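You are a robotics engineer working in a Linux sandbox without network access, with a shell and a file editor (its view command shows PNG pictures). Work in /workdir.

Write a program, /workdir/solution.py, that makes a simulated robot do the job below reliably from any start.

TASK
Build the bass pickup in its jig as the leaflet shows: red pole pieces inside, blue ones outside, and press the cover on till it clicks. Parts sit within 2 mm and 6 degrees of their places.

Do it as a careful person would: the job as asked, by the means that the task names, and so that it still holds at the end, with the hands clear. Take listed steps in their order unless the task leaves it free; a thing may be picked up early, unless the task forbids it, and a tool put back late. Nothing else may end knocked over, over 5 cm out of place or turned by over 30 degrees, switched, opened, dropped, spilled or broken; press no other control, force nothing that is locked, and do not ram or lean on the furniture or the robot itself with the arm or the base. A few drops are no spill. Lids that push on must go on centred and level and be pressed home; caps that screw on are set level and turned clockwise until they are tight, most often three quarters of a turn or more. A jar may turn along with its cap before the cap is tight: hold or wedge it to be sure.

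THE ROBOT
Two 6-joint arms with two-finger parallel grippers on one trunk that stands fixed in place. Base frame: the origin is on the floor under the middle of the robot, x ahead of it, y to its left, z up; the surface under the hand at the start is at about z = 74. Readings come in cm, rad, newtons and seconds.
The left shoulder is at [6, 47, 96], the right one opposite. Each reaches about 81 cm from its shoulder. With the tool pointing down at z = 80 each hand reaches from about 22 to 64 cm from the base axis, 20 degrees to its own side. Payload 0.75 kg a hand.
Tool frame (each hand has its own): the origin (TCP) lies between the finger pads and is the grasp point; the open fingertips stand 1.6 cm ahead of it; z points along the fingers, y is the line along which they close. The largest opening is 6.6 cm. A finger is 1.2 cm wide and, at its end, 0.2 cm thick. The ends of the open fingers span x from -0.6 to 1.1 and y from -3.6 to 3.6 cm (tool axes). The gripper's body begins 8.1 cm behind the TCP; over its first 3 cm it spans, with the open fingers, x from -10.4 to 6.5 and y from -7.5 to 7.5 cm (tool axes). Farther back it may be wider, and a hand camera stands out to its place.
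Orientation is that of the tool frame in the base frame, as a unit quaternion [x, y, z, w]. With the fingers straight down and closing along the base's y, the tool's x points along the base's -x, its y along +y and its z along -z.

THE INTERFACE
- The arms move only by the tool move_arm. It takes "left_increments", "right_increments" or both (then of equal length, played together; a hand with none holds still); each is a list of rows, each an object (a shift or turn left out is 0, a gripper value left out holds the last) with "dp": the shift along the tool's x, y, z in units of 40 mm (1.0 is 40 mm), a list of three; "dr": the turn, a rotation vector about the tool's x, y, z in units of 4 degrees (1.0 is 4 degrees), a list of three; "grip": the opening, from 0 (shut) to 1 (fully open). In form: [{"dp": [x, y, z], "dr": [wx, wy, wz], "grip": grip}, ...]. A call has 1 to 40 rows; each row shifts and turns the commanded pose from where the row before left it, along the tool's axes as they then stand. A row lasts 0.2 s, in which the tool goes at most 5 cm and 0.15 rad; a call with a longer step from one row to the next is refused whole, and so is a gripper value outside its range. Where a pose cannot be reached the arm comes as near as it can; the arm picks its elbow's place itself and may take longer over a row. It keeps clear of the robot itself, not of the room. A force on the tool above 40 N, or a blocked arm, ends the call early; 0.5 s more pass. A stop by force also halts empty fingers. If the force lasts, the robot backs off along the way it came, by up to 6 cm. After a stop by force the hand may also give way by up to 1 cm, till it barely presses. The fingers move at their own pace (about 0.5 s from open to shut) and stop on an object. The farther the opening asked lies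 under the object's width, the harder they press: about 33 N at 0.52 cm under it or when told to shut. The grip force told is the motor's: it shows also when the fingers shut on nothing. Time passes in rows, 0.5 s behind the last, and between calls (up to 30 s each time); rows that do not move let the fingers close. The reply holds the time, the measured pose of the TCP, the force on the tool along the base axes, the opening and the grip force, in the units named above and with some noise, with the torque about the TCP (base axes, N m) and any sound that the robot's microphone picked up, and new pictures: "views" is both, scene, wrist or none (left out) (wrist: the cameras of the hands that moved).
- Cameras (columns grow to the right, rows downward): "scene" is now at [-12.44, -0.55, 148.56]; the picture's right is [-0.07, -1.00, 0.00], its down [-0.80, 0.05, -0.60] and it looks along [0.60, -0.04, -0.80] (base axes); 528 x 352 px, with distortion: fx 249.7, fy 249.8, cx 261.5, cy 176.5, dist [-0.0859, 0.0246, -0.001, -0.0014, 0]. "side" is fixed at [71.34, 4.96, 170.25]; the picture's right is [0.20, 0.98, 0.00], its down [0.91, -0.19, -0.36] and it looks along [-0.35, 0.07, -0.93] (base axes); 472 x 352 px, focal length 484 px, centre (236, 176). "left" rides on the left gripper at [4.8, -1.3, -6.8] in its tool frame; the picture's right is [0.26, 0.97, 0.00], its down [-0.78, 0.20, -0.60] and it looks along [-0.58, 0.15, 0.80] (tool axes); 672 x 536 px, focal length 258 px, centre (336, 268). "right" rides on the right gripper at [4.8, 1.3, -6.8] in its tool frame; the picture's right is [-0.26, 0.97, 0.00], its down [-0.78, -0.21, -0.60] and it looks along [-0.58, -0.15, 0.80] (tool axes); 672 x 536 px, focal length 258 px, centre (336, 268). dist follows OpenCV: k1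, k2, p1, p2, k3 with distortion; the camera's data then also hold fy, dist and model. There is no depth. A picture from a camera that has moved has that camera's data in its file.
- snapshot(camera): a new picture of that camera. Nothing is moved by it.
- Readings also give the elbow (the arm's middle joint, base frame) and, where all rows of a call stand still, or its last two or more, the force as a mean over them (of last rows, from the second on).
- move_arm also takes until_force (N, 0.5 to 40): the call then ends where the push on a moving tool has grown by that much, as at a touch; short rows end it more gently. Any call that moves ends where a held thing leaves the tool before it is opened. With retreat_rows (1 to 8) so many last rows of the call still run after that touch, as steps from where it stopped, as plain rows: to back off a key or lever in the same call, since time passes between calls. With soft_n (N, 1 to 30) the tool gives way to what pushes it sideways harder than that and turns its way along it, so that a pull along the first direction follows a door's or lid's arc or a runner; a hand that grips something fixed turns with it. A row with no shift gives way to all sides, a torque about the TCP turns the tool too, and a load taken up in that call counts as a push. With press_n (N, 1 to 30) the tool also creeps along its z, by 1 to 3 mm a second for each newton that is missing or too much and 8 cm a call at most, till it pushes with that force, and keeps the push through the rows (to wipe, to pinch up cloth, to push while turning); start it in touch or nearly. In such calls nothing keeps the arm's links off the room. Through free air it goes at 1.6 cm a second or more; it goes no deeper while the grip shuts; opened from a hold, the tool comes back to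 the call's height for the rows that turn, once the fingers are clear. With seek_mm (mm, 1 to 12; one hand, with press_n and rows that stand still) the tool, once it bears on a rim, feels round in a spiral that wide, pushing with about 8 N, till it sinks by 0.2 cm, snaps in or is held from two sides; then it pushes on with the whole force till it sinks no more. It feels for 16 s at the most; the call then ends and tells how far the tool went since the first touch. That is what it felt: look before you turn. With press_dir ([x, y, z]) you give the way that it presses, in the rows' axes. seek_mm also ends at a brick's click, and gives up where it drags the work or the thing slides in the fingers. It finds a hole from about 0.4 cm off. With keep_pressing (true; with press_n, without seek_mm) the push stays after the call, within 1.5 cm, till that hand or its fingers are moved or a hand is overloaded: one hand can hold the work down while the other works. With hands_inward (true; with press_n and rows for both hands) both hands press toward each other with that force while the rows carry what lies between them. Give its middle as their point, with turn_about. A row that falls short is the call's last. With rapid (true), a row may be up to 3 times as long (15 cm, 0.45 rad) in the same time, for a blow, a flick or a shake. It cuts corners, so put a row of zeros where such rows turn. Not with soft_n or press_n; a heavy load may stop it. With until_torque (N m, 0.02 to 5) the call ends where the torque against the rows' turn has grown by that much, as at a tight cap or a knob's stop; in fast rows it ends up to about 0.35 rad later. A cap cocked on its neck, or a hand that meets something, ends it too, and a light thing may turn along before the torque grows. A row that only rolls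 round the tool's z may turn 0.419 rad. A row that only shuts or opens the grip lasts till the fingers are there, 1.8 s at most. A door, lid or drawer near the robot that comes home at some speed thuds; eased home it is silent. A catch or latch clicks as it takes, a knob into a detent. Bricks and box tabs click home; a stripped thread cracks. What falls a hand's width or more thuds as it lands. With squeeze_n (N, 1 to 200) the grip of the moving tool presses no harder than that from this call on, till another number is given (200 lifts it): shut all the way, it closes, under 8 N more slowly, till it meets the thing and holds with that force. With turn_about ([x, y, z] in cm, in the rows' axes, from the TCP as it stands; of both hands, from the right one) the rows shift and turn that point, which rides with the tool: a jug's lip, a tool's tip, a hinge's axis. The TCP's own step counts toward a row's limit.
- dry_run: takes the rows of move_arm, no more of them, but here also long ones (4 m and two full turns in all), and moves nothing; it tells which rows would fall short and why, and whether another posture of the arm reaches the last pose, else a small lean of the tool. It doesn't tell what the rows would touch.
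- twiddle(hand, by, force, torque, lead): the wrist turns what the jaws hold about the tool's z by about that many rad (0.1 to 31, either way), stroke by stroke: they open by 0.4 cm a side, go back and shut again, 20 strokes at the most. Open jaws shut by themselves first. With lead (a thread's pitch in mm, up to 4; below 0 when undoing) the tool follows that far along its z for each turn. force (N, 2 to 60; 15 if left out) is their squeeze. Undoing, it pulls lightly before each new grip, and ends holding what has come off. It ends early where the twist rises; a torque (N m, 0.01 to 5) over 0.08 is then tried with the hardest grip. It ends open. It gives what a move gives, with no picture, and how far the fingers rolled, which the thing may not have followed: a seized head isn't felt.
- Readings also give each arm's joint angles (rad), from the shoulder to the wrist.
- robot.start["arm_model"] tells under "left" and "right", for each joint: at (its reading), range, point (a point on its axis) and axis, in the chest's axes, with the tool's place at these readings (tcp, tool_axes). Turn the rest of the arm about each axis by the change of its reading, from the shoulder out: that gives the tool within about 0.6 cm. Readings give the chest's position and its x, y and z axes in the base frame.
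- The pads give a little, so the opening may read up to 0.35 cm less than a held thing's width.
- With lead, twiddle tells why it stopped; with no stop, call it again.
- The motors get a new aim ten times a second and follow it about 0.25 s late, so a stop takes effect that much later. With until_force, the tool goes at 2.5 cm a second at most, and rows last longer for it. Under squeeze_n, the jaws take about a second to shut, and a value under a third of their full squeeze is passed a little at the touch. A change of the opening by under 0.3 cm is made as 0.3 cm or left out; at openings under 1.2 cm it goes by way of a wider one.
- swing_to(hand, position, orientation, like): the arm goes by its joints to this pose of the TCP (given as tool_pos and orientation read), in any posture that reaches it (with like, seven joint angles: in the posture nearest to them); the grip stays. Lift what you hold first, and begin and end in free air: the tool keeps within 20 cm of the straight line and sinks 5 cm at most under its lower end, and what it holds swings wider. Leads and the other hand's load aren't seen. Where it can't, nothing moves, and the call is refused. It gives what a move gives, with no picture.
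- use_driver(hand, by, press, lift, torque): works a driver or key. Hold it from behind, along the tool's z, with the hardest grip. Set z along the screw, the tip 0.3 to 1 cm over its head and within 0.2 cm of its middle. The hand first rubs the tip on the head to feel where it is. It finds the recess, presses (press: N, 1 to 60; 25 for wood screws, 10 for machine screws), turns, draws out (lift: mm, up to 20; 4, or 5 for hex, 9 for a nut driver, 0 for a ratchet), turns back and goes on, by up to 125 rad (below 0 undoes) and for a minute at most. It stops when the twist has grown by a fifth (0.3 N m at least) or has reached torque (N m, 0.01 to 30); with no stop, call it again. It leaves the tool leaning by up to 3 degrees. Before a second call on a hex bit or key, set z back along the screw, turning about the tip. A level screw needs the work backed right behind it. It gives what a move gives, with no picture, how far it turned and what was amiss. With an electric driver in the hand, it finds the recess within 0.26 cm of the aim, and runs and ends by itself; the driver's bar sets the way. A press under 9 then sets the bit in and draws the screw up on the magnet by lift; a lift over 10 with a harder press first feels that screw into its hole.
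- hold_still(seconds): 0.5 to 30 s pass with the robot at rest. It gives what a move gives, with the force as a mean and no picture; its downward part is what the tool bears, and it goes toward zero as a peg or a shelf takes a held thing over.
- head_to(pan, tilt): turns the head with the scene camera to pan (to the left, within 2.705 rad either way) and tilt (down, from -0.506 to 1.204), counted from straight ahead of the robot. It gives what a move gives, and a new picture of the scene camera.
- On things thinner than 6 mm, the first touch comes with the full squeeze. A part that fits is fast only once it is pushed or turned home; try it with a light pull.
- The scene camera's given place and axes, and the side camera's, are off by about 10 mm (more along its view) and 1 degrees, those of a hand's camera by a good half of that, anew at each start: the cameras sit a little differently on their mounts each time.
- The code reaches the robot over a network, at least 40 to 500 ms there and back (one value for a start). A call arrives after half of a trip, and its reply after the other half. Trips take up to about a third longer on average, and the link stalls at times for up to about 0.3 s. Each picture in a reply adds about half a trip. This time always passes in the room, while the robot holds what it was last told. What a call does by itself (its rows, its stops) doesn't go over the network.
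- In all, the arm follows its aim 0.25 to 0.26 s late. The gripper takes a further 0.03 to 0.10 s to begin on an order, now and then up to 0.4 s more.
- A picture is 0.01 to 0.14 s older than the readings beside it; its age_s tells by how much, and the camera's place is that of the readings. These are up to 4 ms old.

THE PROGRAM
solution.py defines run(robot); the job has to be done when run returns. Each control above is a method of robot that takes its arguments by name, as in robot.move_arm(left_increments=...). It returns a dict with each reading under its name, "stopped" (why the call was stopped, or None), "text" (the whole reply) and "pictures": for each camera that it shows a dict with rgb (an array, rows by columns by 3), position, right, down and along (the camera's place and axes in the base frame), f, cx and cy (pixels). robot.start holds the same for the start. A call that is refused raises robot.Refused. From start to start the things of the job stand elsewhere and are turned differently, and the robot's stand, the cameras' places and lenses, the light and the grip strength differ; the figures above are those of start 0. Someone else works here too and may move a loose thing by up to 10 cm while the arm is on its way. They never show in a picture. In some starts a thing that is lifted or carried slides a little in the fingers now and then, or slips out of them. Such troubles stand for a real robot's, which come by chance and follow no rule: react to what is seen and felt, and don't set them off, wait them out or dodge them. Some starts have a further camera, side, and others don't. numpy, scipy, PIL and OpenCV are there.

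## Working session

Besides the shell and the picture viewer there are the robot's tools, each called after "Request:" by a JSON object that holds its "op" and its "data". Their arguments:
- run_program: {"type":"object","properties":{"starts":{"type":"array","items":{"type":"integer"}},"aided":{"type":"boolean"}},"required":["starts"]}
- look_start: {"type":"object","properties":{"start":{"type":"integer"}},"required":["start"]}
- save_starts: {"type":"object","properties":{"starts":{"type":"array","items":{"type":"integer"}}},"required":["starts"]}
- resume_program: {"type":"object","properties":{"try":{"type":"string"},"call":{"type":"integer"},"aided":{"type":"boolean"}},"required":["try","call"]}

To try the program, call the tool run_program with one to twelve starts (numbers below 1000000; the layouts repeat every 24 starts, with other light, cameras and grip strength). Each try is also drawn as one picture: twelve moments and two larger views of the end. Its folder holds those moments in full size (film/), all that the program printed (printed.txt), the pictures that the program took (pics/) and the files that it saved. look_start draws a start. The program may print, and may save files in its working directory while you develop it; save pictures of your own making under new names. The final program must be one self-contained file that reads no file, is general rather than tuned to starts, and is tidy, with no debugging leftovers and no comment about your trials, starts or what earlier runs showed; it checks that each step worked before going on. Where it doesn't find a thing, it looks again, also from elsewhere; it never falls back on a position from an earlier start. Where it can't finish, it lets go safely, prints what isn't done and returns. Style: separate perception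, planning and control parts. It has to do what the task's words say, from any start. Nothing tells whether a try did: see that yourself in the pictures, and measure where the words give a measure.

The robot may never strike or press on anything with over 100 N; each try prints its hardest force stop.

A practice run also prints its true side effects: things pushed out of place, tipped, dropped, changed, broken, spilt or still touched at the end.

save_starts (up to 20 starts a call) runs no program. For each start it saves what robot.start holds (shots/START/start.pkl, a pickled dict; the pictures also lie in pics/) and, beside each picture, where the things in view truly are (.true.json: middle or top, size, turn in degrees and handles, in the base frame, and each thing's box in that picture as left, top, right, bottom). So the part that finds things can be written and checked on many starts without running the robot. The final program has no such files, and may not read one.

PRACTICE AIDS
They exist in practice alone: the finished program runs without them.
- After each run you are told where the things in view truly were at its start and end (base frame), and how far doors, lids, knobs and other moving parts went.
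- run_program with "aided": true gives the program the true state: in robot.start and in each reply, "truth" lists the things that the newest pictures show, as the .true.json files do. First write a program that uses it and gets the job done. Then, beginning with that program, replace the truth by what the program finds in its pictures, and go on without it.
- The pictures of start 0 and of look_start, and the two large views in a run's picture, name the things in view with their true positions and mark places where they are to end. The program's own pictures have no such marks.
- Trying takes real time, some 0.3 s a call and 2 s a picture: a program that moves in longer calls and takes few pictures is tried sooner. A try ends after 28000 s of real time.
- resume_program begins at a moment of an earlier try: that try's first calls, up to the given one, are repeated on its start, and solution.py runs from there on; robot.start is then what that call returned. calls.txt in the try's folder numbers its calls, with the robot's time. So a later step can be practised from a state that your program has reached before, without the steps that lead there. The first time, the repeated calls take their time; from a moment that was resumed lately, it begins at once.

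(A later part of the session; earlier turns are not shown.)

```bash
cd /workdir && cat src/a_geometry.py src/b_models.py
```

```text
import contextlib
import copy
import functools
import itertools
import re
from collections import Counter
from dataclasses import dataclass, field, replace

import cv2
import numpy as np
from scipy.spatial import ConvexHull
from scipy.spatial.transform import Rotation

# ======================================================================================
# Geometry (cm, rad; poses are 4 x 4 matrices)
# ======================================================================================

UP = np.array([0.0, 0.0, 1.0])
DEG = np.pi / 180
inv, norm = np.linalg.inv, np.linalg.norm


def pose(rotation=None, position=(0, 0, 0)):
    T = np.eye(4)
    if rotation is not None:
        T[:3, :3] = rotation
    T[:3, 3] = position
    return T


def shift(x=0.0, y=0.0, z=0.0):
    return pose(None, (x, y, z))


def rot_y(angle):
    c, s = np.cos(angle), np.sin(angle)
    return np.array([[c, 0, s], [0, 1, 0], [-s, 0, c]])


def rot_z(angle):
    c, s = np.cos(angle), np.sin(angle)
    return np.array([[c, -s, 0], [s, c, 0], [0, 0, 1]])


def twist(x):
    """The pose with shift x[:3] and rotation vector x[3:]."""
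    return pose(cv2.Rodrigues(np.array(x[3:6], float))[0], x[:3])


def untwist(T):
    R = T[:3, :3]
    axis = np.array([R[2, 1] - R[1, 2], R[0, 2] - R[2, 0], R[1, 0] - R[0, 1]]) / 2
    sine, cosine = norm(axis), (np.trace(R) - 1) / 2
    if cosine < -0.9:
        return np.r_[T[:3, 3], Rotation.from_matrix(R).as_rotvec()]
    return np.r_[T[:3, 3], axis * (np.arctan2(sine, cosine) / sine if sine > 1e-12 else 1.0)]


def apply(T, points):
    return np.asarray(points) @ T[:3, :3].T + T[:3, 3]


def unit(v):
    return v / np.maximum(norm(v, axis=-1, keepdims=True), 1e-9)


def wrap(angle):
    return (angle + np.pi) % (2 * np.pi) - np.pi


def yaw_of(T):
    return np.arctan2(T[1, 0], T[0, 0])


def tilt_of(T):
    return np.arccos(np.clip(T[2, 2], -1, 1))


def turn_between(a, b):
    return norm(untwist(inv(a) @ b)[3:])


def hand_axes(heading, lean):
    """Fingers down, closing axis level, tips swung by lean toward heading.

    With a positive lean the hand camera is underneath, with a negative one on top.
    """
    return rot_z(heading) @ rot_y(np.pi - lean)


def jacobian(function, x, step=1e-5):
    base = function(x)
    return base, np.array([(function(x + step * e) - base) / step for e in np.eye(len(x))]).T


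class Chain:
    """Closed-form kinematics of one arm: waist, shoulder, elbow, roll, pitch, roll."""

    def __init__(self, start, side):
        model = start["arm_model"][side]
        chest = pose(Rotation.from_matrix(np.transpose(start["chest axes"])).as_matrix(),
                     start["chest position"])
        points, tcp = apply(chest, model["point"]), apply(chest, model["tcp"])
        self.shoulder, elbow, wrist = points[1], points[3], points[5]
        self.upper, self.fore = norm(elbow - self.shoulder), norm(wrist - elbow)
        self.hand = norm(tcp - wrist)
        self.crank = np.arccos((elbow - self.shoulder)[2] / self.upper) - model["at"][1]
        ranges = np.array(model["range"])[[0, 1, 3, 4, 5, 6]]
        self.low, self.high = ranges.T
        axes = Rotation.from_matrix(np.transpose(model["tool_axes"])).as_matrix()
        self.at_start = chest @ pose(axes, model["tcp"])

    def joints_at(self, q):
        """Elbow, wrist centre and tool pose."""
        out = np.array([np.cos(q[0]), np.sin(q[0]), 0.0])
        a, b = q[1] + self.crank, q[1] + q[2]
        elbow = self.shoulder + self.upper * (np.sin(a) * out + np.cos(a) * UP)
        wrist = elbow + self.fore * (np.sin(b) * out + np.cos(b) * UP)
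        R = rot_z(q[0]) @ rot_y(b) @ rot_z(q[3]) @ rot_y(q[4]) @ rot_z(q[5])
        return elbow, wrist, pose(R, wrist + self.hand * R[:, 2])

    def forward(self, q):
        return self.joints_at(q)[2]

    def span(self, T):
        """Distance from the shoulder to the wrist centre."""
        return norm(T[:3, 3] - self.hand * T[:3, 2] - self.shoulder)

    def inverse(self, T):
        """Elbow-up joint angles; beyond reach, those of the stretched arm."""
        d = T[:3, 3] - self.hand * T[:3, 2] - self.shoulder
        cosine = (d @ d - self.upper ** 2 - self.fore ** 2) / (2 * self.upper * self.fore)
        bend = np.arccos(np.clip(cosine, -1, 1))
        a = np.arctan2(norm(d[:2]), d[2]) - np.arctan2(self.fore * np.sin(bend),
                                                       self.upper + self.fore * np.cos(bend))
        waist = np.arctan2(d[1], d[0])
        W = (rot_z(waist) @ rot_y(a + bend)).T @ T[:3, :3]
        return np.array([waist, a - self.crank, bend + self.crank, np.arctan2(W[1, 2], W[0, 2]),
                         np.arccos(np.clip(W[2, 2], -1, 1)), np.arctan2(W[2, 1], -W[2, 0])])

    def gravity_levers(self, q):
        """Relative gravity load on the shoulder and the elbow."""
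        fore = np.sin(q[1] + q[2])
        return 0.6 * np.sin(q[1] + self.crank) + 0.4 * fore, fore


# ======================================================================================
# What the things look like
# ======================================================================================

TABLE_Z = 74.0
WORK_AREA = np.array([[18.0, -48.0], [76.0, 58.0]])
PLATE_TOP = 1.7                     # above the table
HOLE_PITCH = 1.9
HOLE_X = tuple(HOLE_PITCH * k for k in (-1.5, -0.5, 0.5, 1.5))
ROW_Y = 1.14                        # each coil's distance from the middle of the plate
PIN_X, PIN_HEIGHT = 1.9, 0.9

# Weights that turn a colour into one signed channel; ANY takes every change of colour.
ANY, BRIGHT, YELLOW = (0, 0, 0), (0.33, 0.34, 0.33), (0.5, 0.5, -1)
RED, BLUE = (0.6, -1.1, 0.5), (-0.7, -0.3, 1)


class Solid:
    """A convex body."""

    def __init__(self, corners, planes=None):
        self.corners = np.asarray(corners, float)
        if planes is None:
            planes = np.unique(ConvexHull(self.corners).equations.round(6), axis=0)
        self.planes = planes

    @classmethod
    def box(cls, x, y, z):
        return cls(list(itertools.product(x, y, z)))

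    @property
    def top(self):
        return self.corners[:, 2].max()

    def outline(self, step):
        """Points along the edges."""
        touching = (abs(self.corners @ self.planes[:, :3].T + self.planes[:, 3]) < 1e-3) * 1
        return np.vstack([np.linspace(a, b, int(norm(b - a) / step) + 2) for a, b in
                          self.corners[np.argwhere(np.triu(touching @ touching.T, 1) > 1)]])

    def moved(self, T):
        normals = self.planes[:, :3] @ T[:3, :3].T
        return Solid(apply(T, self.corners),
                     np.c_[normals, self.planes[:, 3] - normals @ T[:3, 3]])

    def distance(self, points):
        """Signed distance, a little short near corners."""
        return (points @ self.planes[:, :3].T + self.planes[:, 3]).max(axis=-1)

    def hides(self, eye, points, margin):
        """Which lines of sight pass through the body, grown by margin."""
        start = self.planes[:, :3] @ eye + self.planes[:, 3] - margin
        slope = (points - eye) @ self.planes[:, :3].T
        t = -start / np.where(abs(slope) < 1e-9, 1e-9, slope)
        enter = np.where(slope < 0, t, 0).max(axis=1)
        leave = np.where(slope >= 0, t, 1).min(axis=1)
        return enter < leave


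@dataclass
class Edges:
    """Points on visible edges, the edges' directions, the way out of the face, a colour."""
    points: np.ndarray
    tangents: np.ndarray
    outward: np.ndarray
    colour: np.ndarray
    group: np.ndarray

    @classmethod
    def of(cls, points, tangents, outward, colour=ANY, group=0):
        rows = [np.broadcast_to(np.asarray(a, float), np.shape(points))
                for a in (points, tangents, outward, colour)]
        return cls(*rows, np.full(len(points), group))

    @classmethod
    def level(cls, curve, z, colour=ANY, group=0):
        points, normals = curve
        return cls.of(points + z * UP, np.cross(UP, normals), normals, colour, group)

    @classmethod
    def line(cls, a, b, outward, colour=ANY, group=0, step=0.1):
        a, b = np.asarray(a, float), np.asarray(b, float)
        count = max(1, round(norm(b - a) / step))
        points = a + (b - a) * (np.arange(count)[:, None] + 0.5) / count
        return cls.of(points, unit(b - a), outward, colour, group)

    def __add__(self, other):
        return Edges(*(np.concatenate([a, b])
                       for a, b in zip(vars(self).values(), vars(other).values())))

    def __getitem__(self, keep):
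        return Edges(*(a[keep] for a in vars(self).values()))

    def moved(self, T):
        R = T[:3, :3].T
        return Edges(apply(T, self.points), self.tangents @ R, self.outward @ R, self.colour,
                     self.group)

    def facing(self, eye):
        return np.sum((eye - self.points) * self.outward, axis=1) > 0


def circle(radius, count, x=0.0, y=0.0):
    angles = (np.arange(count) + 0.5) * 2 * np.pi / count
    normals = np.c_[np.cos(angles), np.sin(angles), np.zeros(count)]
    return normals * radius + (x, y, 0), normals


def rounded_box(length, width, radius, count):
    """Evenly spaced points, with normals, round a rectangle with rounded corners."""
    a, b = length / 2 - radius, width / 2 - radius
    arc = np.pi / 2 * radius
    s = (np.arange(count // 4) + 0.5) / (count // 4) * (b + arc + a)
    angle = np.clip((s - b) / radius, 0, np.pi / 2)
    normals = np.c_[np.cos(angle), np.sin(angle), 0 * s]
    points = np.c_[a - np.maximum(s - b - arc, 0), np.minimum(s, b), 0 * s] + radius * normals
    mirrors = [(sx, sy, 1) for sx in (1, -1) for sy in (1, -1)]
    return np.vstack([points * m for m in mirrors]), np.vstack([normals * m for m in mirrors])


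OUTLINE, HOLES, FOOT = 0, 1, 2      # groups of edges


class Slab:
    """A flat part with holes. Its origin is the middle of its foot, x is its long axis."""

    def __init__(self, length, width, height, corner, holes=(), colour=ANY, foot=True):
        self.length, self.width, self.height, self.foot = length, width, height, foot
        self.rim = rounded_box(length, width, corner, 160)
        self.top = Edges.level(self.rim, height, colour, OUTLINE)
        for x, y, radius in holes:
            ring = circle(radius, 20 if radius > 0.3 else 8, x, y)
            self.top += Edges.level(ring, height, ANY, HOLES)
        rim = self.rim[0][np.r_[True, np.any(np.diff(self.rim[1], axis=0) != 0, axis=1)]]
        self.solid = Solid(np.vstack([rim, rim + height * UP]))

    def edges(self, eye):
        if not self.foot:
            return self.top
        foot = Edges.level(self.rim, 0.0, ANY, FOOT)[::2]
        return self.top + foot[np.sum(unit(eye - foot.points) * foot.outward, axis=1) > 0.2]


class Rod:
    """A pole piece: a steel cylinder, painted from a band upward. Its origin is its foot."""

    def __init__(self, height, band, colour, radius=0.46):
        self.height, self.band, self.colour, self.radius = height, band, colour, radius
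        self.length = self.width = 2 * radius
        self.ring = circle(radius, 36)
        rim = self.ring[0][::3]
        self.solid = Solid(np.vstack([rim, rim + height * UP]))
        self.paint = Solid(np.vstack([rim + band * UP, rim + height * UP]))
        self.middle = (band + height) / 2 * UP

    def edges(self, eye):
        top = Edges.level(self.ring, self.height, self.colour, OUTLINE)
        band = Edges.level(self.ring, self.band, self.colour, OUTLINE)
        foot = Edges.level(self.ring, 0.0, ANY, FOOT)
        near = top.facing(eye)
        top.outward = unit(top.outward + UP)
        band.outward = unit(band.outward - UP)
        edges = (top[~near if eye[2] > self.height else near] + band[near]
                 + foot[near if eye[2] > 0 else ~near])
        reach = norm(eye[:2])
        if reach > 1.5 * self.radius:
            for side in (1, -1):
                normal = rot_z(np.arctan2(eye[1], eye[0])
                               + side * np.arccos(self.radius / reach))[:, 0]
                low, mid, high = (normal * self.radius + z * UP
                                  for z in (0.05, self.band, self.height - 0.05))
                edges += Edges.line(mid, high, normal, self.colour, OUTLINE, 0.08)
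                edges += Edges.line(low, mid, normal, ANY, FOOT, 0.12)
        return edges


class Tent:
    """The leaflet. Its origin is the middle of its printed face's foot, y points behind it."""

    def __init__(self, length, depth, height):
        self.length, self.height = length, height
        a, ridge = np.array([length / 2, 0, 0]), np.array([0, depth / 2, height])
        self.solid = Solid([end + p for end in (a, -a) for p in (0, ridge, (0, depth, 0))])
        self.foot = Edges.line(-a, a, -unit(ridge), BRIGHT, FOOT, 1.0)
        self.sides = (Edges.line(a, a + ridge, unit(a), BRIGHT, OUTLINE, 1.0)
                      + Edges.line(-a, ridge - a, -unit(a), BRIGHT, OUTLINE, 1.0))

    def edges(self, eye):
        return self.foot + self.sides


class Assembly:
    """The baseplate and the parts on it, as one shape in the plate's axes."""

    def __init__(self, parts):
        self.parts, self.height = parts, 0.0

    def edges(self, eye):
        edges = PLATE.top
        for part in self.parts:
            edges = edges[~part.solid.hides(eye, edges.points, 0.07)]
        for part in self.parts:
            if isinstance(part.shape, Slab):
                own = part.shape.top.moved(part.T)
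                for other in self.parts:
                    if other is not part:
                        own = own[~other.solid.hides(eye, own.points, 0.07)]
                edges += own
        return edges


LEAFLET = Tent(42.0, 19.3, 26.5)
RACK = Slab(12.16, 7.56, 1.6, 0.02, [(x, y, 0.52) for x in (-4.5, -1.5, 1.5, 4.5)
                                     for y in (-2.2, 2.2)], foot=False)
RACK_FLANGE = Solid.box((-7.5, 7.5), (-3.78, 3.78), (0, 0.8))
TABLE = Solid.box((-50, 150), (-150, 150), (0, TABLE_Z))
ROBOT_BASE = Solid.box((-50, 19.0), (-150, 150), (0, 84.5))
JIG = [Solid.box((-7.1, 7.1), (-4.4, 4.4), (-PLATE_TOP, -0.35)),      # round the plate's top
       Solid.box((-5.8, 5.8), (-3.7, 3.7), (-PLATE_TOP, 0.05))]
PLATE = Slab(9.6, 5.4, 0.0001, 0.4, colour=YELLOW, foot=False)
COIL = Slab(8.4, 2.17, 1.27, 1.084,
            [(x, 0, 0.475) for x in HOLE_X] + [(x, 0, 0.16) for x in (-PIN_X, PIN_X)])
COVER = Slab(8.91, 4.94, 1.72, 0.52, [(x, y, 0.535) for x in HOLE_X for y in (-ROW_Y, ROW_Y)])
SHAPES = {"black coil": COIL, "cream coil": COIL, "cover": COVER,
          "red pole": Rod(2.08, 1.16, RED), "blue pole": Rod(1.86, 0.95, BLUE)}

# The leaflet's steps: each part and its seat in the plate's axes, whose y points to the leaflet.
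STEPS = ([("black coil", shift(0, ROW_Y)), ("cream coil", shift(0, -ROW_Y))]
         + [(name, shift(x, y)) for name, columns in (("red pole", HOLE_X[1:3]),
                                                      ("blue pole", HOLE_X[::3]))
            for y in (ROW_Y, -ROW_Y) for x in columns]
         + [("cover", shift())])

# The hand, in tool axes. A finger is given by sections (z, least x, greatest x, outer y).
FULL_OPENING, PAD_GIVE = 6.6, 0.35
TIP, TIP_HALF_WIDTH = np.array([0.35, 0.0, 1.65]), 0.53      # the middle of the fingers' ends
FINGER_END = ((1.65, -0.18, 0.88, 0.2), (-1.8, -1.9, 1.5, 1.9))
FINGER_ROOT = (FINGER_END[1], (-3.3, -2.8, 2.4, 2.55), (-4.3, -2.8, 2.75, 2.7),
               (-6.9, -2.4, 2.4, 2.7))


def finger_piece(sections, side, splay):
    """A piece of a finger whose inner face slopes away from the tip by splay."""
    return Solid([(x, side * y, z) for z, x0, x1, outer in sections
                  for x in (x0, x1) for y in (splay * (TIP[2] - z), outer)])


FINGER_PIECES = [(side, finger_piece(sections, side, 0.1)) for side in (1, -1)
                 for sections in (FINGER_END, FINGER_ROOT)]
HAND_BODY = [Solid.box((-2.4, 3.2), (-7.6, 7.6), (-9.4, -6.8)),
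             Solid.box((-3.8, 2.4), (-3.2, 3.2), (-23.0, -9.0)),
             Solid([(x, y, z) for x, z in ((5.9, -6.6), (6.7, -7.9), (5.1, -9.1), (4.4, -7.2))
                    for y in (-2.5, 2.5)]),
             Solid([(x, y, z) for x, z in ((-10.3, -8.7), (-11.4, -11), (-7.4, -13.2), (-3.8, -11))
                    for y in (-2.6, 2.6)])]


@functools.lru_cache(64)
def finger_solids(opening):
    return [piece.moved(shift(y=side * opening / 2)) for side, piece in FINGER_PIECES]
```

```bash
cd /workdir && cat src/c_fitting.py src/d_finding.py
```

```text
# ======================================================================================
# Perception: fitting models to pictures
# ======================================================================================

# Hue (degrees, from and to) and least saturation.
TINTS = {"red pole": (340, 371, 0.38), "blue pole": (200, 245, 0.3), "brass": (37, 60, 0.33),
         "wood": (20, 37, 0.25)}
TABLE_GREY = 120


def on_table(points, margin=0.0):
    """Which points lie over the part of the table where the work is."""
    flat = np.asarray(points)[..., :2]
    return np.all((flat > WORK_AREA[0] - margin) & (flat < WORK_AREA[1] + margin), axis=-1)


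def camera_pose(picture):
    axes = np.transpose([picture["right"], picture["down"], picture["along"]])
    return pose(Rotation.from_matrix(axes).as_matrix(), picture["position"])


class Camera:
    """A hand camera at pose T, with the bodies that stand before its lens."""

    def __init__(self, picture, T, screens=()):
        self.T, self.screens, self.f = T, list(screens), picture["f"]
        self.centre = np.array([picture["cx"], picture["cy"]]) - 0.5
        self.size = np.array(picture["rgb"].shape[1::-1])

    @property
    def eye(self):
        return self.T[:3, 3]

    def screened_by(self, screens):
        other = copy.copy(self)
        other.screens = screens
        return other

    def project(self, points):
        local = (np.asarray(points) - self.eye) @ self.T[:3, :3]
        return local[..., :2] / np.maximum(local[..., 2:], 1e-3) * self.f + self.centre

    def rays(self, pixels):
        flat = (np.asarray(pixels, float) - self.centre) / self.f
        return np.concatenate([flat, np.ones_like(flat[..., :1])], -1) @ self.T[:3, :3].T

    def at_height(self, pixels, z):
        rays = self.rays(pixels)
        return self.eye + rays * (z - self.eye[2]) / np.minimum(rays[..., 2:], -1e-3)

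    def sees(self, points, screens=(), margin=0.08):
        pixels = self.project(points)
        seen = np.all((pixels > 3) & (pixels < self.size - 4), axis=1)
        for solid in itertools.chain(self.screens, screens):
            seen &= ~solid.hides(self.eye, points, margin)
        return seen

    def silhouette(self, solids, grow=0):
        """Pixels covered by the solids."""
        mask = np.zeros(self.size[::-1], np.uint8)
        for solid in solids:
            corners = solid.corners
            depth = (corners - self.eye) @ self.T[:3, 2] - 0.3
            cuts = [corners[i] + (corners[j] - corners[i]) * depth[i] / (depth[i] - depth[j])
                    for i in np.flatnonzero(depth > 0) for j in np.flatnonzero(depth <= 0)]
            points = np.array(list(corners[depth > 0]) + cuts)
            if len(points) >= 3:
                hull = cv2.convexHull(np.clip(self.project(points), -2e4, 2e4).astype(np.int32))
                cv2.fillConvexPoly(mask, hull, 1)
        return cv2.dilate(mask, np.ones((2 * grow + 1,) * 2, np.uint8)) > 0


class View(Camera):
    """A picture, with its colours scaled so that the table is a neutral grey."""

    def __init__(self, picture, T, screens=()):
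        super().__init__(picture, T, screens)
        self.picture = picture
        self.open = ~self.silhouette(self.screens, 3)
        pixels = np.argwhere(self.open)[::23, ::-1]
        table = pixels[on_table(self.at_height(pixels, TABLE_Z), -8.0)]
        columns, rows = (table if len(table) > 300 else pixels).T
        rgb = picture["rgb"].astype(np.float32)
        self.rgb = rgb * (TABLE_GREY / np.median(rgb[rows, columns], axis=0).clip(20))
        fine = (self.rgb - cv2.GaussianBlur(self.rgb, (0, 0), 1.5)).mean(axis=2)
        self.grain = max(0.7, 1.5 * float(np.median(abs(fine[rows, columns]))))
        hue, saturation, value = cv2.split(
            cv2.cvtColor(cv2.GaussianBlur(self.rgb, (0, 0), 0.8), cv2.COLOR_RGB2HSV))
        self.tinted = {tint: ((hue - low) % 360 < high - low) & (saturation > least)
                       & (saturation * value > 18) for tint, (low, high, least) in TINTS.items()}


def sample(image, pixels):
    flat = pixels.reshape(-1, 2).astype(np.float32)
    grid = np.zeros((len(flat) // 1000 + 1, 1000, 2), np.float32)
    grid.reshape(-1, 2)[:len(flat)] = flat
    values = cv2.remap(image, grid, None, cv2.INTER_CUBIC, borderMode=cv2.BORDER_REPLICATE)
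    return values.reshape((-1,) + image.shape[2:])[:len(flat)].reshape(
        pixels.shape[:-1] + image.shape[2:])


def in_picture(view, edges):
    """The edges' pixels and their outward normals there."""
    pixels = view.project(edges.points)
    along = unit(view.project(edges.points + 0.01 * edges.tangents) - pixels)
    normals = along[:, ::-1] * (1, -1)
    out = view.project(edges.points + 0.01 * edges.outward) - pixels
    return pixels, normals * np.where(np.sum(normals * out, axis=1) < 0, -1, 1)[:, None]


def contrast(inner, outer, colour):
    """The step from inner to outer, in each edge's own channel."""
    step = inner - outer
    return np.where(colour.any(axis=-1), np.sum(step * colour, axis=-1), norm(step, axis=-1) / 1.7)


def search_edges(view, edges, reach):
    """Looks across each edge for the nearest clear step: pixels, normals and trust."""
    pixels, normals = in_picture(view, edges)
    offsets = np.arange(-reach - 1.25, reach + 1.3, 0.25)
    lines = pixels[:, None] + offsets[:, None] * normals[:, None]
    along = (normals[:, ::-1] * (1, -1))[:, None]
    profile = sum(sample(view.rgb, lines + k * along) for k in (-0.9, 0, 0.9)) / 3
    steps = contrast(profile[:, :-8], profile[:, 8:], edges.colour[:, None])
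    before, here, after = steps[:, :-2], steps[:, 1:-1], steps[:, 2:]
    offsets = offsets[5:-5]
    clear = np.maximum(here - 2.0 * view.grain, 0) * (here >= before) * (here > after)
    best = np.argmax(np.sqrt(clear) * np.exp(-(offsets / reach) ** 2), axis=1)
    a, b, c, clear = (v[np.arange(len(best)), best] for v in (before, here, after, clear))
    found = offsets[best] + 0.125 * np.clip((a - c) / np.minimum(a - 2 * b + c, -1e-6), -1, 1)
    return pixels + found[:, None] * normals, normals, clear / (clear + 2.5 * view.grain)


@dataclass
class Fit:
    T: np.ndarray
    x: np.ndarray = None
    information: np.ndarray = None      # what the pictures tell about x
    matched: np.ndarray = field(default_factory=lambda: np.zeros(3))    # by group of edges
    shown: np.ndarray = field(default_factory=lambda: np.zeros(3))

    def support(self, *groups):
        """The share of the visible edges that were found where the model has them."""
        groups = list(groups or (OUTLINE, HOLES, FOOT))
        return self.matched[groups].sum() / max(self.shown[groups].sum(), 12)


def fit_model(views, shape, place, spread, reaches=(6, 4, 3, 2, 2), screens=(), x=None):
    """Finds the x for which the shape, posed at place(x), lies on the pictures' edges.

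    spread is how far each element of x is expected to be from zero.
    """
    spread = np.asarray(spread, float)
    x = np.zeros(len(spread)) if x is None else np.array(x, float)
    for reach in reaches:
        T, found = place(x), []
        for view in views:
            edges = shape.edges(apply(inv(T), view.eye))
            edges = edges[view.sees(apply(T, edges.points), screens)]
            if len(edges.points):
                found.append((view, edges, *search_edges(view, edges.moved(T), reach)))
        if not found:
            return Fit(T, x, np.zeros((len(x), len(x))))

        def misses(x):
            T = place(x)
            return np.concatenate([np.sum((view.project(apply(T, edges.points)) - pixels) * normals,
                                          axis=1) for view, edges, pixels, normals, _ in found])

        trust = np.concatenate([item[4] for item in found])
        miss, J = jacobian(misses, x)
        step = np.zeros(len(x))
        for scale in np.array([0.6, 0.3, 0.2, 0.2]) * reach:
            weight = trust / (1 + ((miss + J @ step) / scale) ** 2) ** 2 / 0.5 ** 2
            information = J.T @ (J * weight[:, None])
            step = -np.linalg.solve(information + np.diag(spread ** -2),
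                                    J.T @ (weight * miss) + x / spread ** 2)
        x = x + step
    groups = np.concatenate([item[1].group for item in found])
    matched = np.minimum(1.5 * trust, 1) * np.exp(-(misses(x) / 1.0) ** 4)
    return Fit(place(x), x, information, np.bincount(groups, matched, 3),
               np.bincount(groups, None, 3).astype(float))


def turned_about(T, point, x):
    """T, turned by x[3:] about a point and shifted by x[:3], all in the outer frame."""
    return pose(None, point) @ twist(x) @ pose(None, -np.asarray(point)) @ T


def fit_free(views, shape, T, shifts, turns, **options):
    """Fits all six freedoms, along and about the base axes, with these spreads."""
    middle = apply(T, shape.height * UP)
    return fit_model(views, shape, lambda x: turned_about(T, middle, x), np.r_[shifts, turns],
                     **options)


# ======================================================================================
# Perception: finding things
# ======================================================================================


@dataclass(eq=False)
class Thing:
    name: str
    T: np.ndarray
    seen_from: float = np.inf       # the distance of the camera that measured it
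    moves: int = 0                  # how often it has been set down elsewhere

    @property
    def shape(self):
        return SHAPES[self.name]

    @property
    def solid(self):
        return self.shape.solid.moved(self.T)

    @property
    def is_pole(self):
        return isinstance(self.shape, Rod)

    @property
    def is_lying(self):
        return tilt_of(self.T) > 45 * DEG

    @property
    def is_flat(self):
        return tilt_of(self.T) < 3 * DEG and self.T[2, 3] < TABLE_Z + 0.35

    @property
    def middle(self):
        return apply(self.T, self.shape.middle if self.is_pole else self.shape.height * UP)

    def moved(self, T):
        return Thing(self.name, T @ self.T, moves=self.moves)


def blobs(mask, least):
    """The pixels of each connected patch."""
    count, labels, stats, _ = cv2.connectedComponentsWithStats(mask.astype(np.uint8))
    for label, (x, y, width, height, area) in enumerate(stats):
        if label and area >= least:
            yield np.argwhere(labels[y:y + height, x:x + width] == label)[:, ::-1] + (x, y)


def box_round(points):
    """Pose, length and width of the smallest rectangle round level points."""
    (x, y), (a, b), angle = cv2.minAreaRect(points[:, :2].astype(np.float32))
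    yaw = angle * DEG + (np.pi / 2 if b > a else 0)
    return pose(rot_z(yaw), (x, y, points[0, 2])), max(a, b), min(a, b)


def turned_like(T, other):
    """T or T turned half round, whichever is more like the other pose."""
    return T if T[:3, 0] @ other[:3, 0] >= 0 else T @ pose(rot_z(np.pi))


def find_plate(view, expected=None):
    """The fit of the bare baseplate, in its own axes, or None."""
    guesses = [] if expected is None else [expected]
    for pixels in blobs(view.tinted["brass"], 300):
        T, length, width = box_round(view.at_height(pixels, TABLE_Z + PLATE_TOP))
        if on_table(T[:3, 3]) and 7.5 < length < 12 and 4.2 < width < 7:
            guesses.append(turned_like(T, pose(rot_z(-np.pi / 2))))
    fits = []
    for guess in guesses:
        fit = fit_model([view], PLATE, lambda x: guess @ twist(x), [2] * 3 + [0.1] * 3,
                        (14, 10, 7, 5, 3, 2, 2, 2))
        near = expected is None or norm((fit.T - expected)[:3, 3]) < 6
        if near and fit.matched.sum() > 95 and fit.support() > 0.75 and tilt_of(fit.T) < 12 * DEG:
            fits.append(fit)
    return max(fits, key=lambda fit: fit.matched.sum(), default=None)


def find_rack(views, screens):
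    """The pose of the wooden rack, or None."""
    fits = []
    for view in views:
        for pixels in blobs(view.tinted["wood"] & ~view.silhouette(screens, 3), 400):
            T, length, width = box_round(view.at_height(pixels, TABLE_Z + 1))
            if on_table(T[:3, 3]) and abs(length - 15.4) + 2 * abs(width - 8) < 4:
                fits.append(fit_free([view], RACK, T @ shift(z=-1), (0.6, 0.6, 0.002),
                                     (1e-4, 1e-4, 0.05), reaches=(10, 8, 6, 4, 3, 2)))
    fit = max(fits, key=lambda fit: fit.matched.sum(), default=None)
    return fit.T if fit and fit.support() > 0.5 else None


def step_score(view, edges, poses):
    """For each pose, how much of the edges lies on steps from light inside to dark outside."""
    grey = np.log(cv2.GaussianBlur(view.rgb.mean(axis=2), (0, 0), 1.0) + 20)
    grey[~view.open] = np.nan
    grey[[0, -1]] = grey[:, [0, -1]] = np.nan
    inner, outer = (sample(grey, view.project(
        (edges.points + side * edges.outward) @ poses[:, :3, :3].transpose(0, 2, 1)
        + poses[:, None, :3, 3])) for side in (-0.35, 0.35))
    return np.nan_to_num(np.clip(inner - outer, -0.15, 0.15) / 0.15).sum(axis=1)


def find_leaflet(views, jig):
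    """The pose of the leaflet that stands behind the jig, or None."""
    poses = np.array([jig @ pose(rot_z(turn * DEG)) @ shift(along, behind, -PLATE_TOP)
                      for turn in range(-25, 26, 2) for behind in np.arange(5, 28, 0.4)
                      for along in (-15, 0, 15)])
    T = poses[np.argmax(sum(step_score(view, LEAFLET.foot, poses) for view in views))]
    poses = np.array([T @ shift(along) for along in np.arange(-25, 25, 0.3)])
    T = poses[np.argmax(sum(step_score(view, LEAFLET.edges(None), poses) for view in views))]
    fit = fit_model(views, LEAFLET, lambda x: T @ pose(rot_z(x[2]), (x[0], x[1], 0)), (1, 1, 0.05))
    return fit.T if fit.matched[FOOT] > 15 and fit.support(FOOT) > 0.4 else None


def paint_overlap(view, name, T, screens):
    """How well a pole's paint and the pixels of its colour cover each other, from 0 to 1."""
    paint = SHAPES[name].paint.moved(T)
    pixels = view.project(paint.corners)
    low, high = (np.clip(corner, 0, view.size - 1).astype(int)
                 for corner in (pixels.min(axis=0) - 4, pixels.max(axis=0) + 6))
    grid = np.mgrid[low[0]:high[0], low[1]:high[1]].reshape(2, -1).T
    if not len(grid):
        return 0.0
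    ends = view.eye + unit(view.rays(grid)) * norm(paint.corners.mean(axis=0) - view.eye)
    shown = view.sees(ends, screens, 0.0) & view.open[grid[:, 1], grid[:, 0]]
    inside = paint.hides(view.eye, 2 * ends - view.eye, 0.0) & shown
    colour = view.tinted[name][grid[:, 1], grid[:, 0]] & shown
    return np.sum(colour & inside) / max(np.sum(colour | inside), 1)


def resting_poses(view, rod, pixel, solids, lying):
    """The poses in which a pole, at rest on something, would have its paint at a pixel."""
    turns = [rot_z(k * 30 * DEG) @ rot_y(np.pi / 2) for k in range(12)] if lying else [np.eye(3)]
    for support, R in itertools.product([TABLE] + solids, turns):
        paint = R @ rod.middle
        T = pose(R, view.at_height(pixel, support.top + lying * rod.radius + paint[2]) - paint)
        centre = apply(T, rod.height / 2 * UP)
        if (support.distance(np.r_[centre[:2], support.top]) < 0.2
                and all(solid.distance(centre) > 0.15 for solid in solids)):
            yield T


def fit_pole(views, name, T, screens):
    """Fits a pole that stands or lies about at T; gives a score from 0 to 1 and the pose."""
    rod = SHAPES[name]
    middle, turn = apply(T, rod.middle), 0.3 if tilt_of(T) > 45 * DEG else 1e-3
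    fit = fit_model(views, rod, lambda x: turned_about(T, middle, np.r_[x[:3], 0, 0, x[3]]),
                    (0.3, 0.3, 0.06, turn), (8, 5, 3, 2, 2), screens)
    overlap = paint_overlap(views[-1], name, fit.T, screens)
    return 0.5 * fit.support(OUTLINE) + 0.2 * fit.support(FOOT) + 0.3 * overlap, fit.T


def pole_at(views, name, pixel, screens):
    """The score and the pose of the pole whose paint is at a pixel of the last picture."""
    fits = [(0, None)]
    for lying in (False, True):
        fits += [fit_pole(views, name, T, screens)
                 for T in resting_poses(views[-1], SHAPES[name], pixel, screens, lying)]
        best = max(fits, key=lambda fit: fit[0])
        if best[0] > 0.82:
            break
    return best


def paint_spots(view, name, shown):
    """The middles of the patches of a pole's colour that are about as big as its paint."""
    for pixels in blobs(view.tinted[name] & shown, 12):
        point = view.at_height(pixels.mean(axis=0), TABLE_Z + 1.5)
        sight = point - view.eye
        area = view.f ** 2 * norm(sight) / (sight @ view.T[:3, 2]) ** 3
        if on_table(point) and area > 25 and 0.3 < len(pixels) / area < 2.2:
            yield pixels.mean(axis=0)


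def paint_near(view, thing):
    """The middle of the pixels of a pole's colour round the place where it should be, or None."""
    pixels = np.argwhere(view.tinted[thing.name])[:, ::-1]
    rays, aim = unit(view.rays(pixels)), unit(thing.middle - view.eye)
    for radius in (1.1, 0.8, 0.7):
        near = norm(rays - aim, axis=1) < radius / norm(thing.middle - view.eye)
        if near.sum() < 10:
            return None
        aim = unit(rays[near].mean(axis=0))
    return pixels[near].mean(axis=0)


def edge_field(view, z, scale, screens):
    """The edges of the picture laid out flat at height z, as doubled-angle vectors."""
    fine = 2 * scale
    xs, ys = (np.arange(low * fine, high * fine) / fine + 0.5 / fine for low, high in WORK_AREA.T)
    points = np.stack(np.broadcast_arrays(xs[None], ys[:, None], z), axis=-1)
    pixels = view.project(points).astype(np.float32)
    flat = cv2.remap(np.log(cv2.GaussianBlur(view.rgb, (0, 0), 0.7) + 20), pixels, None,
                     cv2.INTER_LINEAR)
    shown = cv2.remap((view.open & ~view.silhouette(screens, 2)).astype(np.uint8), pixels, None,
                      cv2.INTER_NEAREST)
    shown &= norm(points - view.eye, axis=-1) < 55
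    flat, shown = (cv2.resize(a, None, fx=0.5, fy=0.5, interpolation=cv2.INTER_AREA)
                   for a in (flat, cv2.erode(shown, np.ones((7, 7), np.uint8))))
    gx, gy = (cv2.Sobel(flat, -1, *order) / 8 for order in ((1, 0), (0, 1)))
    doubled = np.stack([np.mean(gx * gx - gy * gy, axis=2), np.mean(2 * gx * gy, axis=2)], axis=-1)
    return doubled / (norm(doubled, axis=-1, keepdims=True) + 0.04 ** 2) * shown[..., None]


def match_slab(view, slab, z, screens, scale=5):
    """Rough poses at which the top face of a slab that lies at z matches the picture's edges."""
    field_ = edge_field(view, z + slab.height, scale, screens).astype(np.float32)
    half = int(5.5 * scale)
    field_ = cv2.copyMakeBorder(field_, *[half] * 4, cv2.BORDER_CONSTANT)
    yaws, scores = np.arange(36) * 5 * DEG, []
    for yaw in yaws:
        edges = slab.top.moved(pose(rot_z(yaw)))
        angle = 2 * np.arctan2(edges.outward[:, 1], edges.outward[:, 0])
        template = np.zeros((2 * half + 1, 2 * half + 1, 2), np.float32)
        column, row = np.rint(edges.points[:, :2] * scale + half).astype(int).T
        np.add.at(template, (row, column), np.c_[np.cos(angle), np.sin(angle)] / len(angle))
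        scores.append(cv2.matchTemplate(field_, template, cv2.TM_CCORR))
    best, turn = np.max(scores, axis=0), np.argmax(scores, axis=0)
    peaks = np.argwhere((best > 0.3) & (best == cv2.dilate(best, np.ones((5, 5), np.uint8))))
    for row, column in sorted(peaks, key=lambda peak: -best[tuple(peak)])[:8]:
        x, y = WORK_AREA[0] + (np.array([column, row]) + 0.5) / scale
        yield pose(rot_z(yaws[turn[row, column]]), (x, y, z))


def slab_name(view, slab, T, screens):
    """Cream is brighter or yellower than the table, black is darker; None if hidden."""
    if slab is COVER:
        return "cover"
    points = apply(T, [(x, y, COIL.height) for x in np.linspace(-3, 3, 13) for y in (-0.8, 0.8)])
    points = points[view.sees(points, screens)]
    if len(points) < 5:
        return None
    rgb = np.median(sample(view.rgb, view.project(points)), axis=0).clip(1)
    yellowness = max(rgb[:2].mean() / rgb[2], 1)
    return "cream coil" if rgb.mean() * yellowness ** 3 > TABLE_GREY else "black coil"


def fit_slab(views, slab, T, screens, flat):
    """Fits a coil or the cover that lies flat on the table, or anyhow."""
    if flat:
        T = pose(rot_z(yaw_of(T)), (*T[:2, 3], TABLE_Z))
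    rise, tilt = (0.1, 0.005) if flat else (0.8, 0.2)

    def fit_from(T):
        return fit_free(views, slab, T, (0.5, 0.5, rise), (tilt, tilt, 0.1), screens=screens,
                        reaches=(10, 6, 4, 3, 2, 2) if flat else (10, 8, 6, 5, 4, 3, 2, 2))

    fit = fit_from(T)
    if fit.support(HOLES) > 0.3:        # it may have caught on one hole too far along
        others = [fit_from(fit.T @ shift(way * HOLE_PITCH)) for way in (-1, 1)]
        fit = max([fit] + others, key=lambda fit: fit.matched.sum() - 0.4 * fit.shown.sum())
    return fit


def spot_slabs(view, slabs, screens, flat):
    """Coils and the cover: those that lie flat on the table, or those that lie on something."""
    fits = [(slab, fit_slab([view], slab, T, screens, flat)) for slab in slabs
            for height in ((0,) if flat else (0.7, 1.7, 3.2))
            for T in match_slab(view, slab, TABLE_Z + height, screens)]
    found = []
    for slab, fit in sorted(fits, key=lambda item: -item[1].matched.sum()):
        whole = fit.shown[[OUTLINE, HOLES]].sum() > 0.65 * len(slab.top.points)
        facing = unit(apply(inv(fit.T), view.eye))[2] > 0.35 and tilt_of(fit.T) < 40 * DEG
        if whole and facing and fit.support(OUTLINE) > 0.6 and fit.support(HOLES) > 0.5:
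            name = slab_name(view, slab, fit.T, screens)
            inside = apply(fit.T, (slab.height - 0.5) * UP)
            if name and all(other.solid.distance(inside) > 0.5 for other in found):
                found.append(Thing(name, fit.T))
    return found
```

```bash
cd /workdir && cat src/e_calibration.py src/f_bench.py
```

```text
# ======================================================================================
# Perception: where the hands truly are
# ======================================================================================


class ArmModel:
    """Turns an arm's readings into the true poses of its tool and its camera.

    x holds six joint offsets, the error of the camera's mount, and the sag of two joints.
    """
    SPREAD = np.r_[[2 * DEG] * 6, [0.5] * 3, [0.6 * DEG] * 3, [0.3 * DEG] * 2]

    def __init__(self, start, side):
        self.chain = Chain(start, side)
        self.lens = start["pictures"][side]
        self.given_mount = inv(self.chain.at_start) @ camera_pose(self.lens)
        self.x = np.zeros(len(self.SPREAD))
        self.shunned = []               # tool poses at which the present step went wrong

    @property
    def mount(self):
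        return self.given_mount @ twist(self.x[6:12])

    def offsets(self, q):
        return self.x[:6] + np.r_[0, self.x[12:] * self.chain.gravity_levers(q), 0, 0, 0]

    def tool(self, q):
        return self.chain.forward(q + self.offsets(q))

    def joints_for(self, T):
        """The readings at which the tool is truly at T."""
        q = self.chain.inverse(T)
        return q - self.offsets(q - self.x[:6])

    def camera(self, tool, opening):
        return Camera(self.lens, tool @ self.mount, [s.moved(tool) for s in finger_solids(opening)])

    def view(self, picture, opening):
        q = self.chain.inverse(camera_pose(picture) @ inv(self.given_mount))
        tool = self.tool(q)
        view = View(picture, tool @ self.mount, self.camera(tool, opening).screens)
        view.q, view.tool = q, tool
        return view


class Calibration:
    """Finds the errors of both arms and the jig's pose from pictures of the baseplate."""

    def __init__(self):
        self.sightings, self.jig = [], None

    def add(self, model, view, fit):
        floor = np.diag([0.025] * 3 + [0.003] * 3) ** 2
        covariance = 3 * inv(fit.information + 1e-3 * np.eye(6)) + floor
        self.sightings.append((model, view.q, inv(view.T) @ fit.T,
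                               np.linalg.cholesky(inv(covariance)).T))
        if self.jig is None:
            self.jig = pose(rot_z(yaw_of(fit.T)), (*fit.T[:2, 3], TABLE_Z + PLATE_TOP))
        self.solve()

    def misses(self, jig):
        return np.array([weight @ untwist(inv(model.tool(q) @ model.mount @ local) @ jig)
                         for model, q, local, weight in self.sightings])

    def agreeing(self, model):
        """How many of an arm's pictures the calibration explains."""
        return sum(sighting[0] is model and norm(miss) < 6
                   for sighting, miss in zip(self.sightings, self.misses(self.jig)))

    def solve(self):
        models = list(dict.fromkeys(sighting[0] for sighting in self.sightings))
        spread = np.r_[np.tile(ArmModel.SPREAD, len(models)), 5, 5, 0.3]

        def jig_at(z):
            x = z * spread
            for model, part in zip(models, np.split(x[:-3], len(models))):
                model.x = part
            return self.jig @ pose(rot_z(x[-1]), (x[-3], x[-2], 0))

        z = np.r_[np.concatenate([model.x for model in models]), 0, 0, 0] / spread
        for scale in (np.inf, 30, 10, 5, 4):
            miss, J = jacobian(lambda z: self.misses(jig_at(z)).ravel(), z)
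            weight = np.repeat(1 / (1 + (norm(miss.reshape(-1, 6), axis=1) / scale) ** 2), 6)
            z = z - np.linalg.solve(J.T @ (J * weight[:, None]) + np.eye(len(z)),
                                    J.T @ (weight * miss) + z)
        self.jig = jig_at(z)

# ======================================================================================
# Perception: the state of the bench
# ======================================================================================


def share_shown(view, thing, screens):
    shape = thing.shape
    points = shape.paint.corners if thing.is_pole else shape.top.points
    return view.sees(apply(thing.T, points), screens, 0.15).mean()


def measure_loose(views, thing, screens):
    """The pose of a loose thing that is near where it is thought to be, or None."""
    if thing.is_pole:
        pixel = paint_near(views[-1], thing)
        score, T = (0, None) if pixel is None else pole_at(views, thing.name, pixel, screens)
        return T if score > 0.6 else None
    fit = fit_slab(views, thing.shape, thing.T, screens, thing.is_flat)
    found = min(fit.support(HOLES), fit.support(OUTLINE)) > 0.5
    if found and slab_name(views[-1], thing.shape, fit.T, screens) in (thing.name, None):
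        return fit.T
    return None


def slid(load, x):
    """The pose of a held part that has shifted and turned by x between the pads."""
    return turned_about(load.T, TIP - (0, 0, 0.4), x)


def fit_held(view, load, x=(0,) * 6, freedom=1):
    spread = (0.15 * freedom, 0.08, 0.12 * freedom ** 0.5, 0.008, 0.04 * freedom, 0.012)
    return fit_model([view], load.shape, lambda x: view.tool @ slid(load, x), spread,
                     (8, 6, 4, 3, 2, 2), x=x)


def holding_finger(view, load, side):
    """The end of a finger that lies against the part in the hand."""
    return finger_piece(FINGER_END, side, 0).moved(view.tool @ shift(y=side * load.shape.width / 2))


def measure_held_slab(view, load):
    view = view.screened_by(view.screens + [holding_finger(view, load, side) for side in (1, -1)])
    fits = [fit_held(view, load, (*load.T[:3, 0] * d, 0, 0, 0)) for d in (0, -0.3, 0.3)]
    if max(fit.support(OUTLINE, HOLES) for fit in fits) < 0.78:
        ways = [load.T[:3, 0] * d for d in (0.5, 1, 2)] + [(0.4, 0, 0), (0, 0, 0.5)]
        fits += [fit_held(view, load, (*np.multiply(way, sense), 0, turn, 0), 4) for way in ways
                 for sense in (-1, 1) for turn in (0, -0.25, 0.25)]
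    fit = max(fits, key=lambda fit: fit.support(OUTLINE, HOLES) + 0.03 * (fit is fits[0]))
    return inv(view.tool) @ fit.T if fit.support(OUTLINE, HOLES) > 0.5 else None


def paint_judge(view, pole, before, behind):
    """A function that tells, from 0 to 1, how well a pose of a pole explains its colour.

    The solids before it may hide it, those behind it have the same colour. Its glossy wall
    may mirror its surroundings, so colour that is lacking there counts less than on its cap.
    """
    corner = np.rint(view.project(pole.middle)).astype(int) - 60
    window = np.s_[corner[1]:corner[1] + 120, corner[0]:corner[0] + 120]
    rgb = cv2.GaussianBlur(view.rgb[window], (0, 0), 0.8)
    colour = rgb @ np.float32(pole.shape.colour) / (rgb.max(axis=2) + 15)
    level = max(np.quantile(colour[38:82, 38:82], 0.85), 0.12)
    painted = np.clip(colour / level * 4 - 1.4, 0, 1)
    shown = ~view.silhouette(before)[window]
    own = shown & ~view.silhouette(behind, 2)[window] & (np.hypot(*np.mgrid[-60:60, -60:60]) < 36)

    def patch(points):
        pixels = np.rint(16 * (view.project(points) - corner)).astype(np.int32)
        return cv2.fillConvexPoly(np.zeros((120, 120), np.uint8), cv2.convexHull(pixels), 1,
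                                  shift=4) > 0

    def judge(T):
        corners = apply(T, pole.shape.paint.corners)
        inside, cap = patch(corners), patch(corners[len(corners) // 2:])
        bare = (1 - painted) * np.where(cap, 1, 0.35)
        hit = painted[inside & shown].sum()
        return hit / (hit + bare[inside & shown].sum() + painted[own & ~inside].sum() + 1)

    return judge


def measure_held_pole(view, load, others, screens):
    """Seen end on, a pole's edges say little of its tilt; the patch of its colour says more."""
    eye = apply(inv(view.tool), view.eye)
    side = np.sign(eye[1])
    near_tip = holding_finger(view, load, side)
    judge = paint_judge(view, load.moved(view.tool), [near_tip], others)
    view = view.screened_by(screens + [near_tip.moved(shift(*0.1 * side * view.tool[:3, 1]))])
    fit = fit_held(view, load)
    along = unit((load.middle - eye) * (1, 0, 1))
    across = np.cross((0, 1, 0), along)
    moves = [np.r_[a * across + b * along + (0, fit.x[1], 0), 0, turn * DEG, 0]
             for a in np.arange(-0.96, 1, 0.08) for b in np.arange(-0.6, 1, 0.3)
             for turn in (*range(-30, 31, 5), *range(40, 91, 10), *range(-90, -39, 10))]

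    def worth(T, x):
        return judge(T) - 0.1 * norm(x[:3]) - 0.08 * abs(x[4]) ** 0.5

    move = max(moves, key=lambda x: worth(view.tool @ slid(load, x), x))
    moved = fit_held(view, Thing(load.name, slid(load, move)))
    if (worth(moved.T, move + moved.x) + 0.3 * moved.support(OUTLINE)
            > worth(fit.T, fit.x) + 0.3 * fit.support(OUTLINE) + 0.1):
        fit = moved
    return inv(view.tool) @ fit.T if min(judge(fit.T), fit.support(OUTLINE)) > 0.5 else None


class Bench:
    """What stands on the table, as far as it is known."""

    def __init__(self):
        self.calibration = Calibration()
        self.leaflet = self.rack = self.plate = None
        self.loose = []                 # in the base frame
        self.fitted = []                # in the plate's axes

    @property
    def jig(self):
        return self.calibration.jig

    def fixtures(self):
        if self.jig is None:
            return []
        leaflet = self.jig @ shift(0, 7, -PLATE_TOP) if self.leaflet is None else self.leaflet
        rack = [] if self.rack is None else [s.moved(self.rack) for s in (RACK.solid, RACK_FLANGE)]
        return [LEAFLET.solid.moved(leaflet)] + rack + [solid.moved(self.jig) for solid in JIG]

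    def screens(self, but=None):
        return (self.fixtures() + [part.solid.moved(self.plate) for part in self.fitted]
                + [thing.solid for thing in self.loose if thing is not but])

    def obstacles(self, but=None):
        return [TABLE, ROBOT_BASE] + self.screens(but)

    def missing(self):
        """The names of the parts whose place is not known."""
        return list((Counter(name for name, _ in STEPS)
                     - Counter(thing.name for thing in self.loose + self.fitted)).elements())

    def find_fixtures(self, views):
        if self.leaflet is None:
            self.leaflet = find_leaflet(views, self.jig)
        if self.rack is None:
            self.rack = find_rack(views, self.fixtures())

    def remeasure(self, view, screens=()):
        """Measures the loose things in view anew, and forgets those that are gone."""
        for thing in list(self.loose):
            distance, others = norm(thing.middle - view.eye), self.screens(thing) + list(screens)
            if distance < min(thing.seen_from + 10, 32) and share_shown(view, thing, others) > 0.9:
                T = measure_loose([view], thing, others)
                if T is None:
                    self.loose.remove(thing)
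                elif distance < thing.seen_from + 3:
                    thing.T, thing.seen_from = T, distance

    def discover(self, view, anywhere):
        """Adds the missing parts that a picture shows: on the table, or lying anywhere."""
        placed = self.loose + [part.moved(self.plate) for part in self.fitted]
        known, spotted = self.screens(), []
        shown = ~view.silhouette(known[:1] + [thing.solid for thing in placed if thing.is_pole], 2)
        for name in ("red pole", "blue pole"):
            for pixel in paint_spots(view, name, shown):
                score, T = pole_at([view], name, pixel, known)
                spotted += [Thing(name, T)] * int(score > 0.72)
        slabs = {SHAPES[name] for name in self.missing()} & {COIL, COVER}
        spotted += spot_slabs(view, slabs, known, flat=True)
        if anywhere and not any(thing.name in self.missing() for thing in spotted):
            spotted += spot_slabs(view, slabs, known[:1], flat=False)
        for thing in spotted:
            wanted = thing.is_pole or thing.name in self.missing()
            apart = all(norm(thing.middle - other.middle) > 0.8 for other in placed)
            if wanted and apart and share_shown(view, thing, known) > 0.6:
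                thing.seen_from = norm(thing.middle - view.eye)
                self.loose.append(thing)
                placed.append(thing)

    def measure_held(self, view, load):
        """The pose of a part in the fingers, in tool axes, or None."""
        if not load.is_pole:
            return measure_held_slab(view, load)
        placed = self.loose + [part.moved(self.plate) for part in self.fitted]
        return measure_held_pole(
            view, load, [thing.shape.paint.moved(thing.T) for thing in placed if thing.name == load.name],
            [thing.solid for thing in placed if thing.shape is COIL])

    def measure_plate(self, view, screens=()):
        """Finds the baseplate, which has some play in the jig; tells whether that worked."""
        fit = fit_free([view], Assembly(self.fitted), self.jig, (0.12, 0.12, 0.025),
                       (0.003, 0.003, 0.012), screens=screens)
        found = fit.matched.sum() > 25 and fit.support() > 0.5
        if found:
            self.plate = fit.T
        return found

    def measure_seat(self, view, seat, screens):
        """Where a seat is; a pole's hole is found from the coil that it is in."""
        T = self.plate @ seat
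        for coil in self.fitted:
            if coil.shape is COIL and coil.solid.distance(seat[:3, 3] + 0.5 * UP) < -0.5:
                others = [part.solid.moved(self.plate) for part in self.fitted if part is not coil]
                fit = fit_free([view], COIL, self.plate @ coil.T, (0.03, 0.03, 0.005),
                               (0.002, 0.002, 0.008), reaches=(3, 2, 2), screens=screens + others)
                T = fit.T @ inv(coil.T) @ seat
        return pose(rot_z(yaw_of(T)), T[:3, 3])

    def measure_fitted(self, view, part):
        """The pose of a part that is on its seat or straight above it, or None."""
        thing = part.moved(self.plate)
        others = [other.solid.moved(self.plate) for other in self.fitted
                  if part.is_pole or other.is_pole]
        across = unit(np.cross(UP, view.eye - thing.middle))

        def place(x):
            return turned_about(thing.T, thing.middle, np.r_[x[0] * UP + x[1] * across, x[2:]])

        turn = 0.004 if part.is_pole else 0.02
        fit = max((fit_model([view], part.shape, place, (0.5, 0.06, turn, turn, turn), (5, 4, 3, 2, 2),
                             others, (height, 0, 0, 0, 0)) for height in (0, 0.4, 0.8)),
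                  key=lambda fit: fit.support(OUTLINE, HOLES))
        painted = not part.is_pole or paint_overlap(view, part.name, fit.T, others) > 0.5
        return fit.T if painted and fit.support(OUTLINE, HOLES) > 0.5 else None
```

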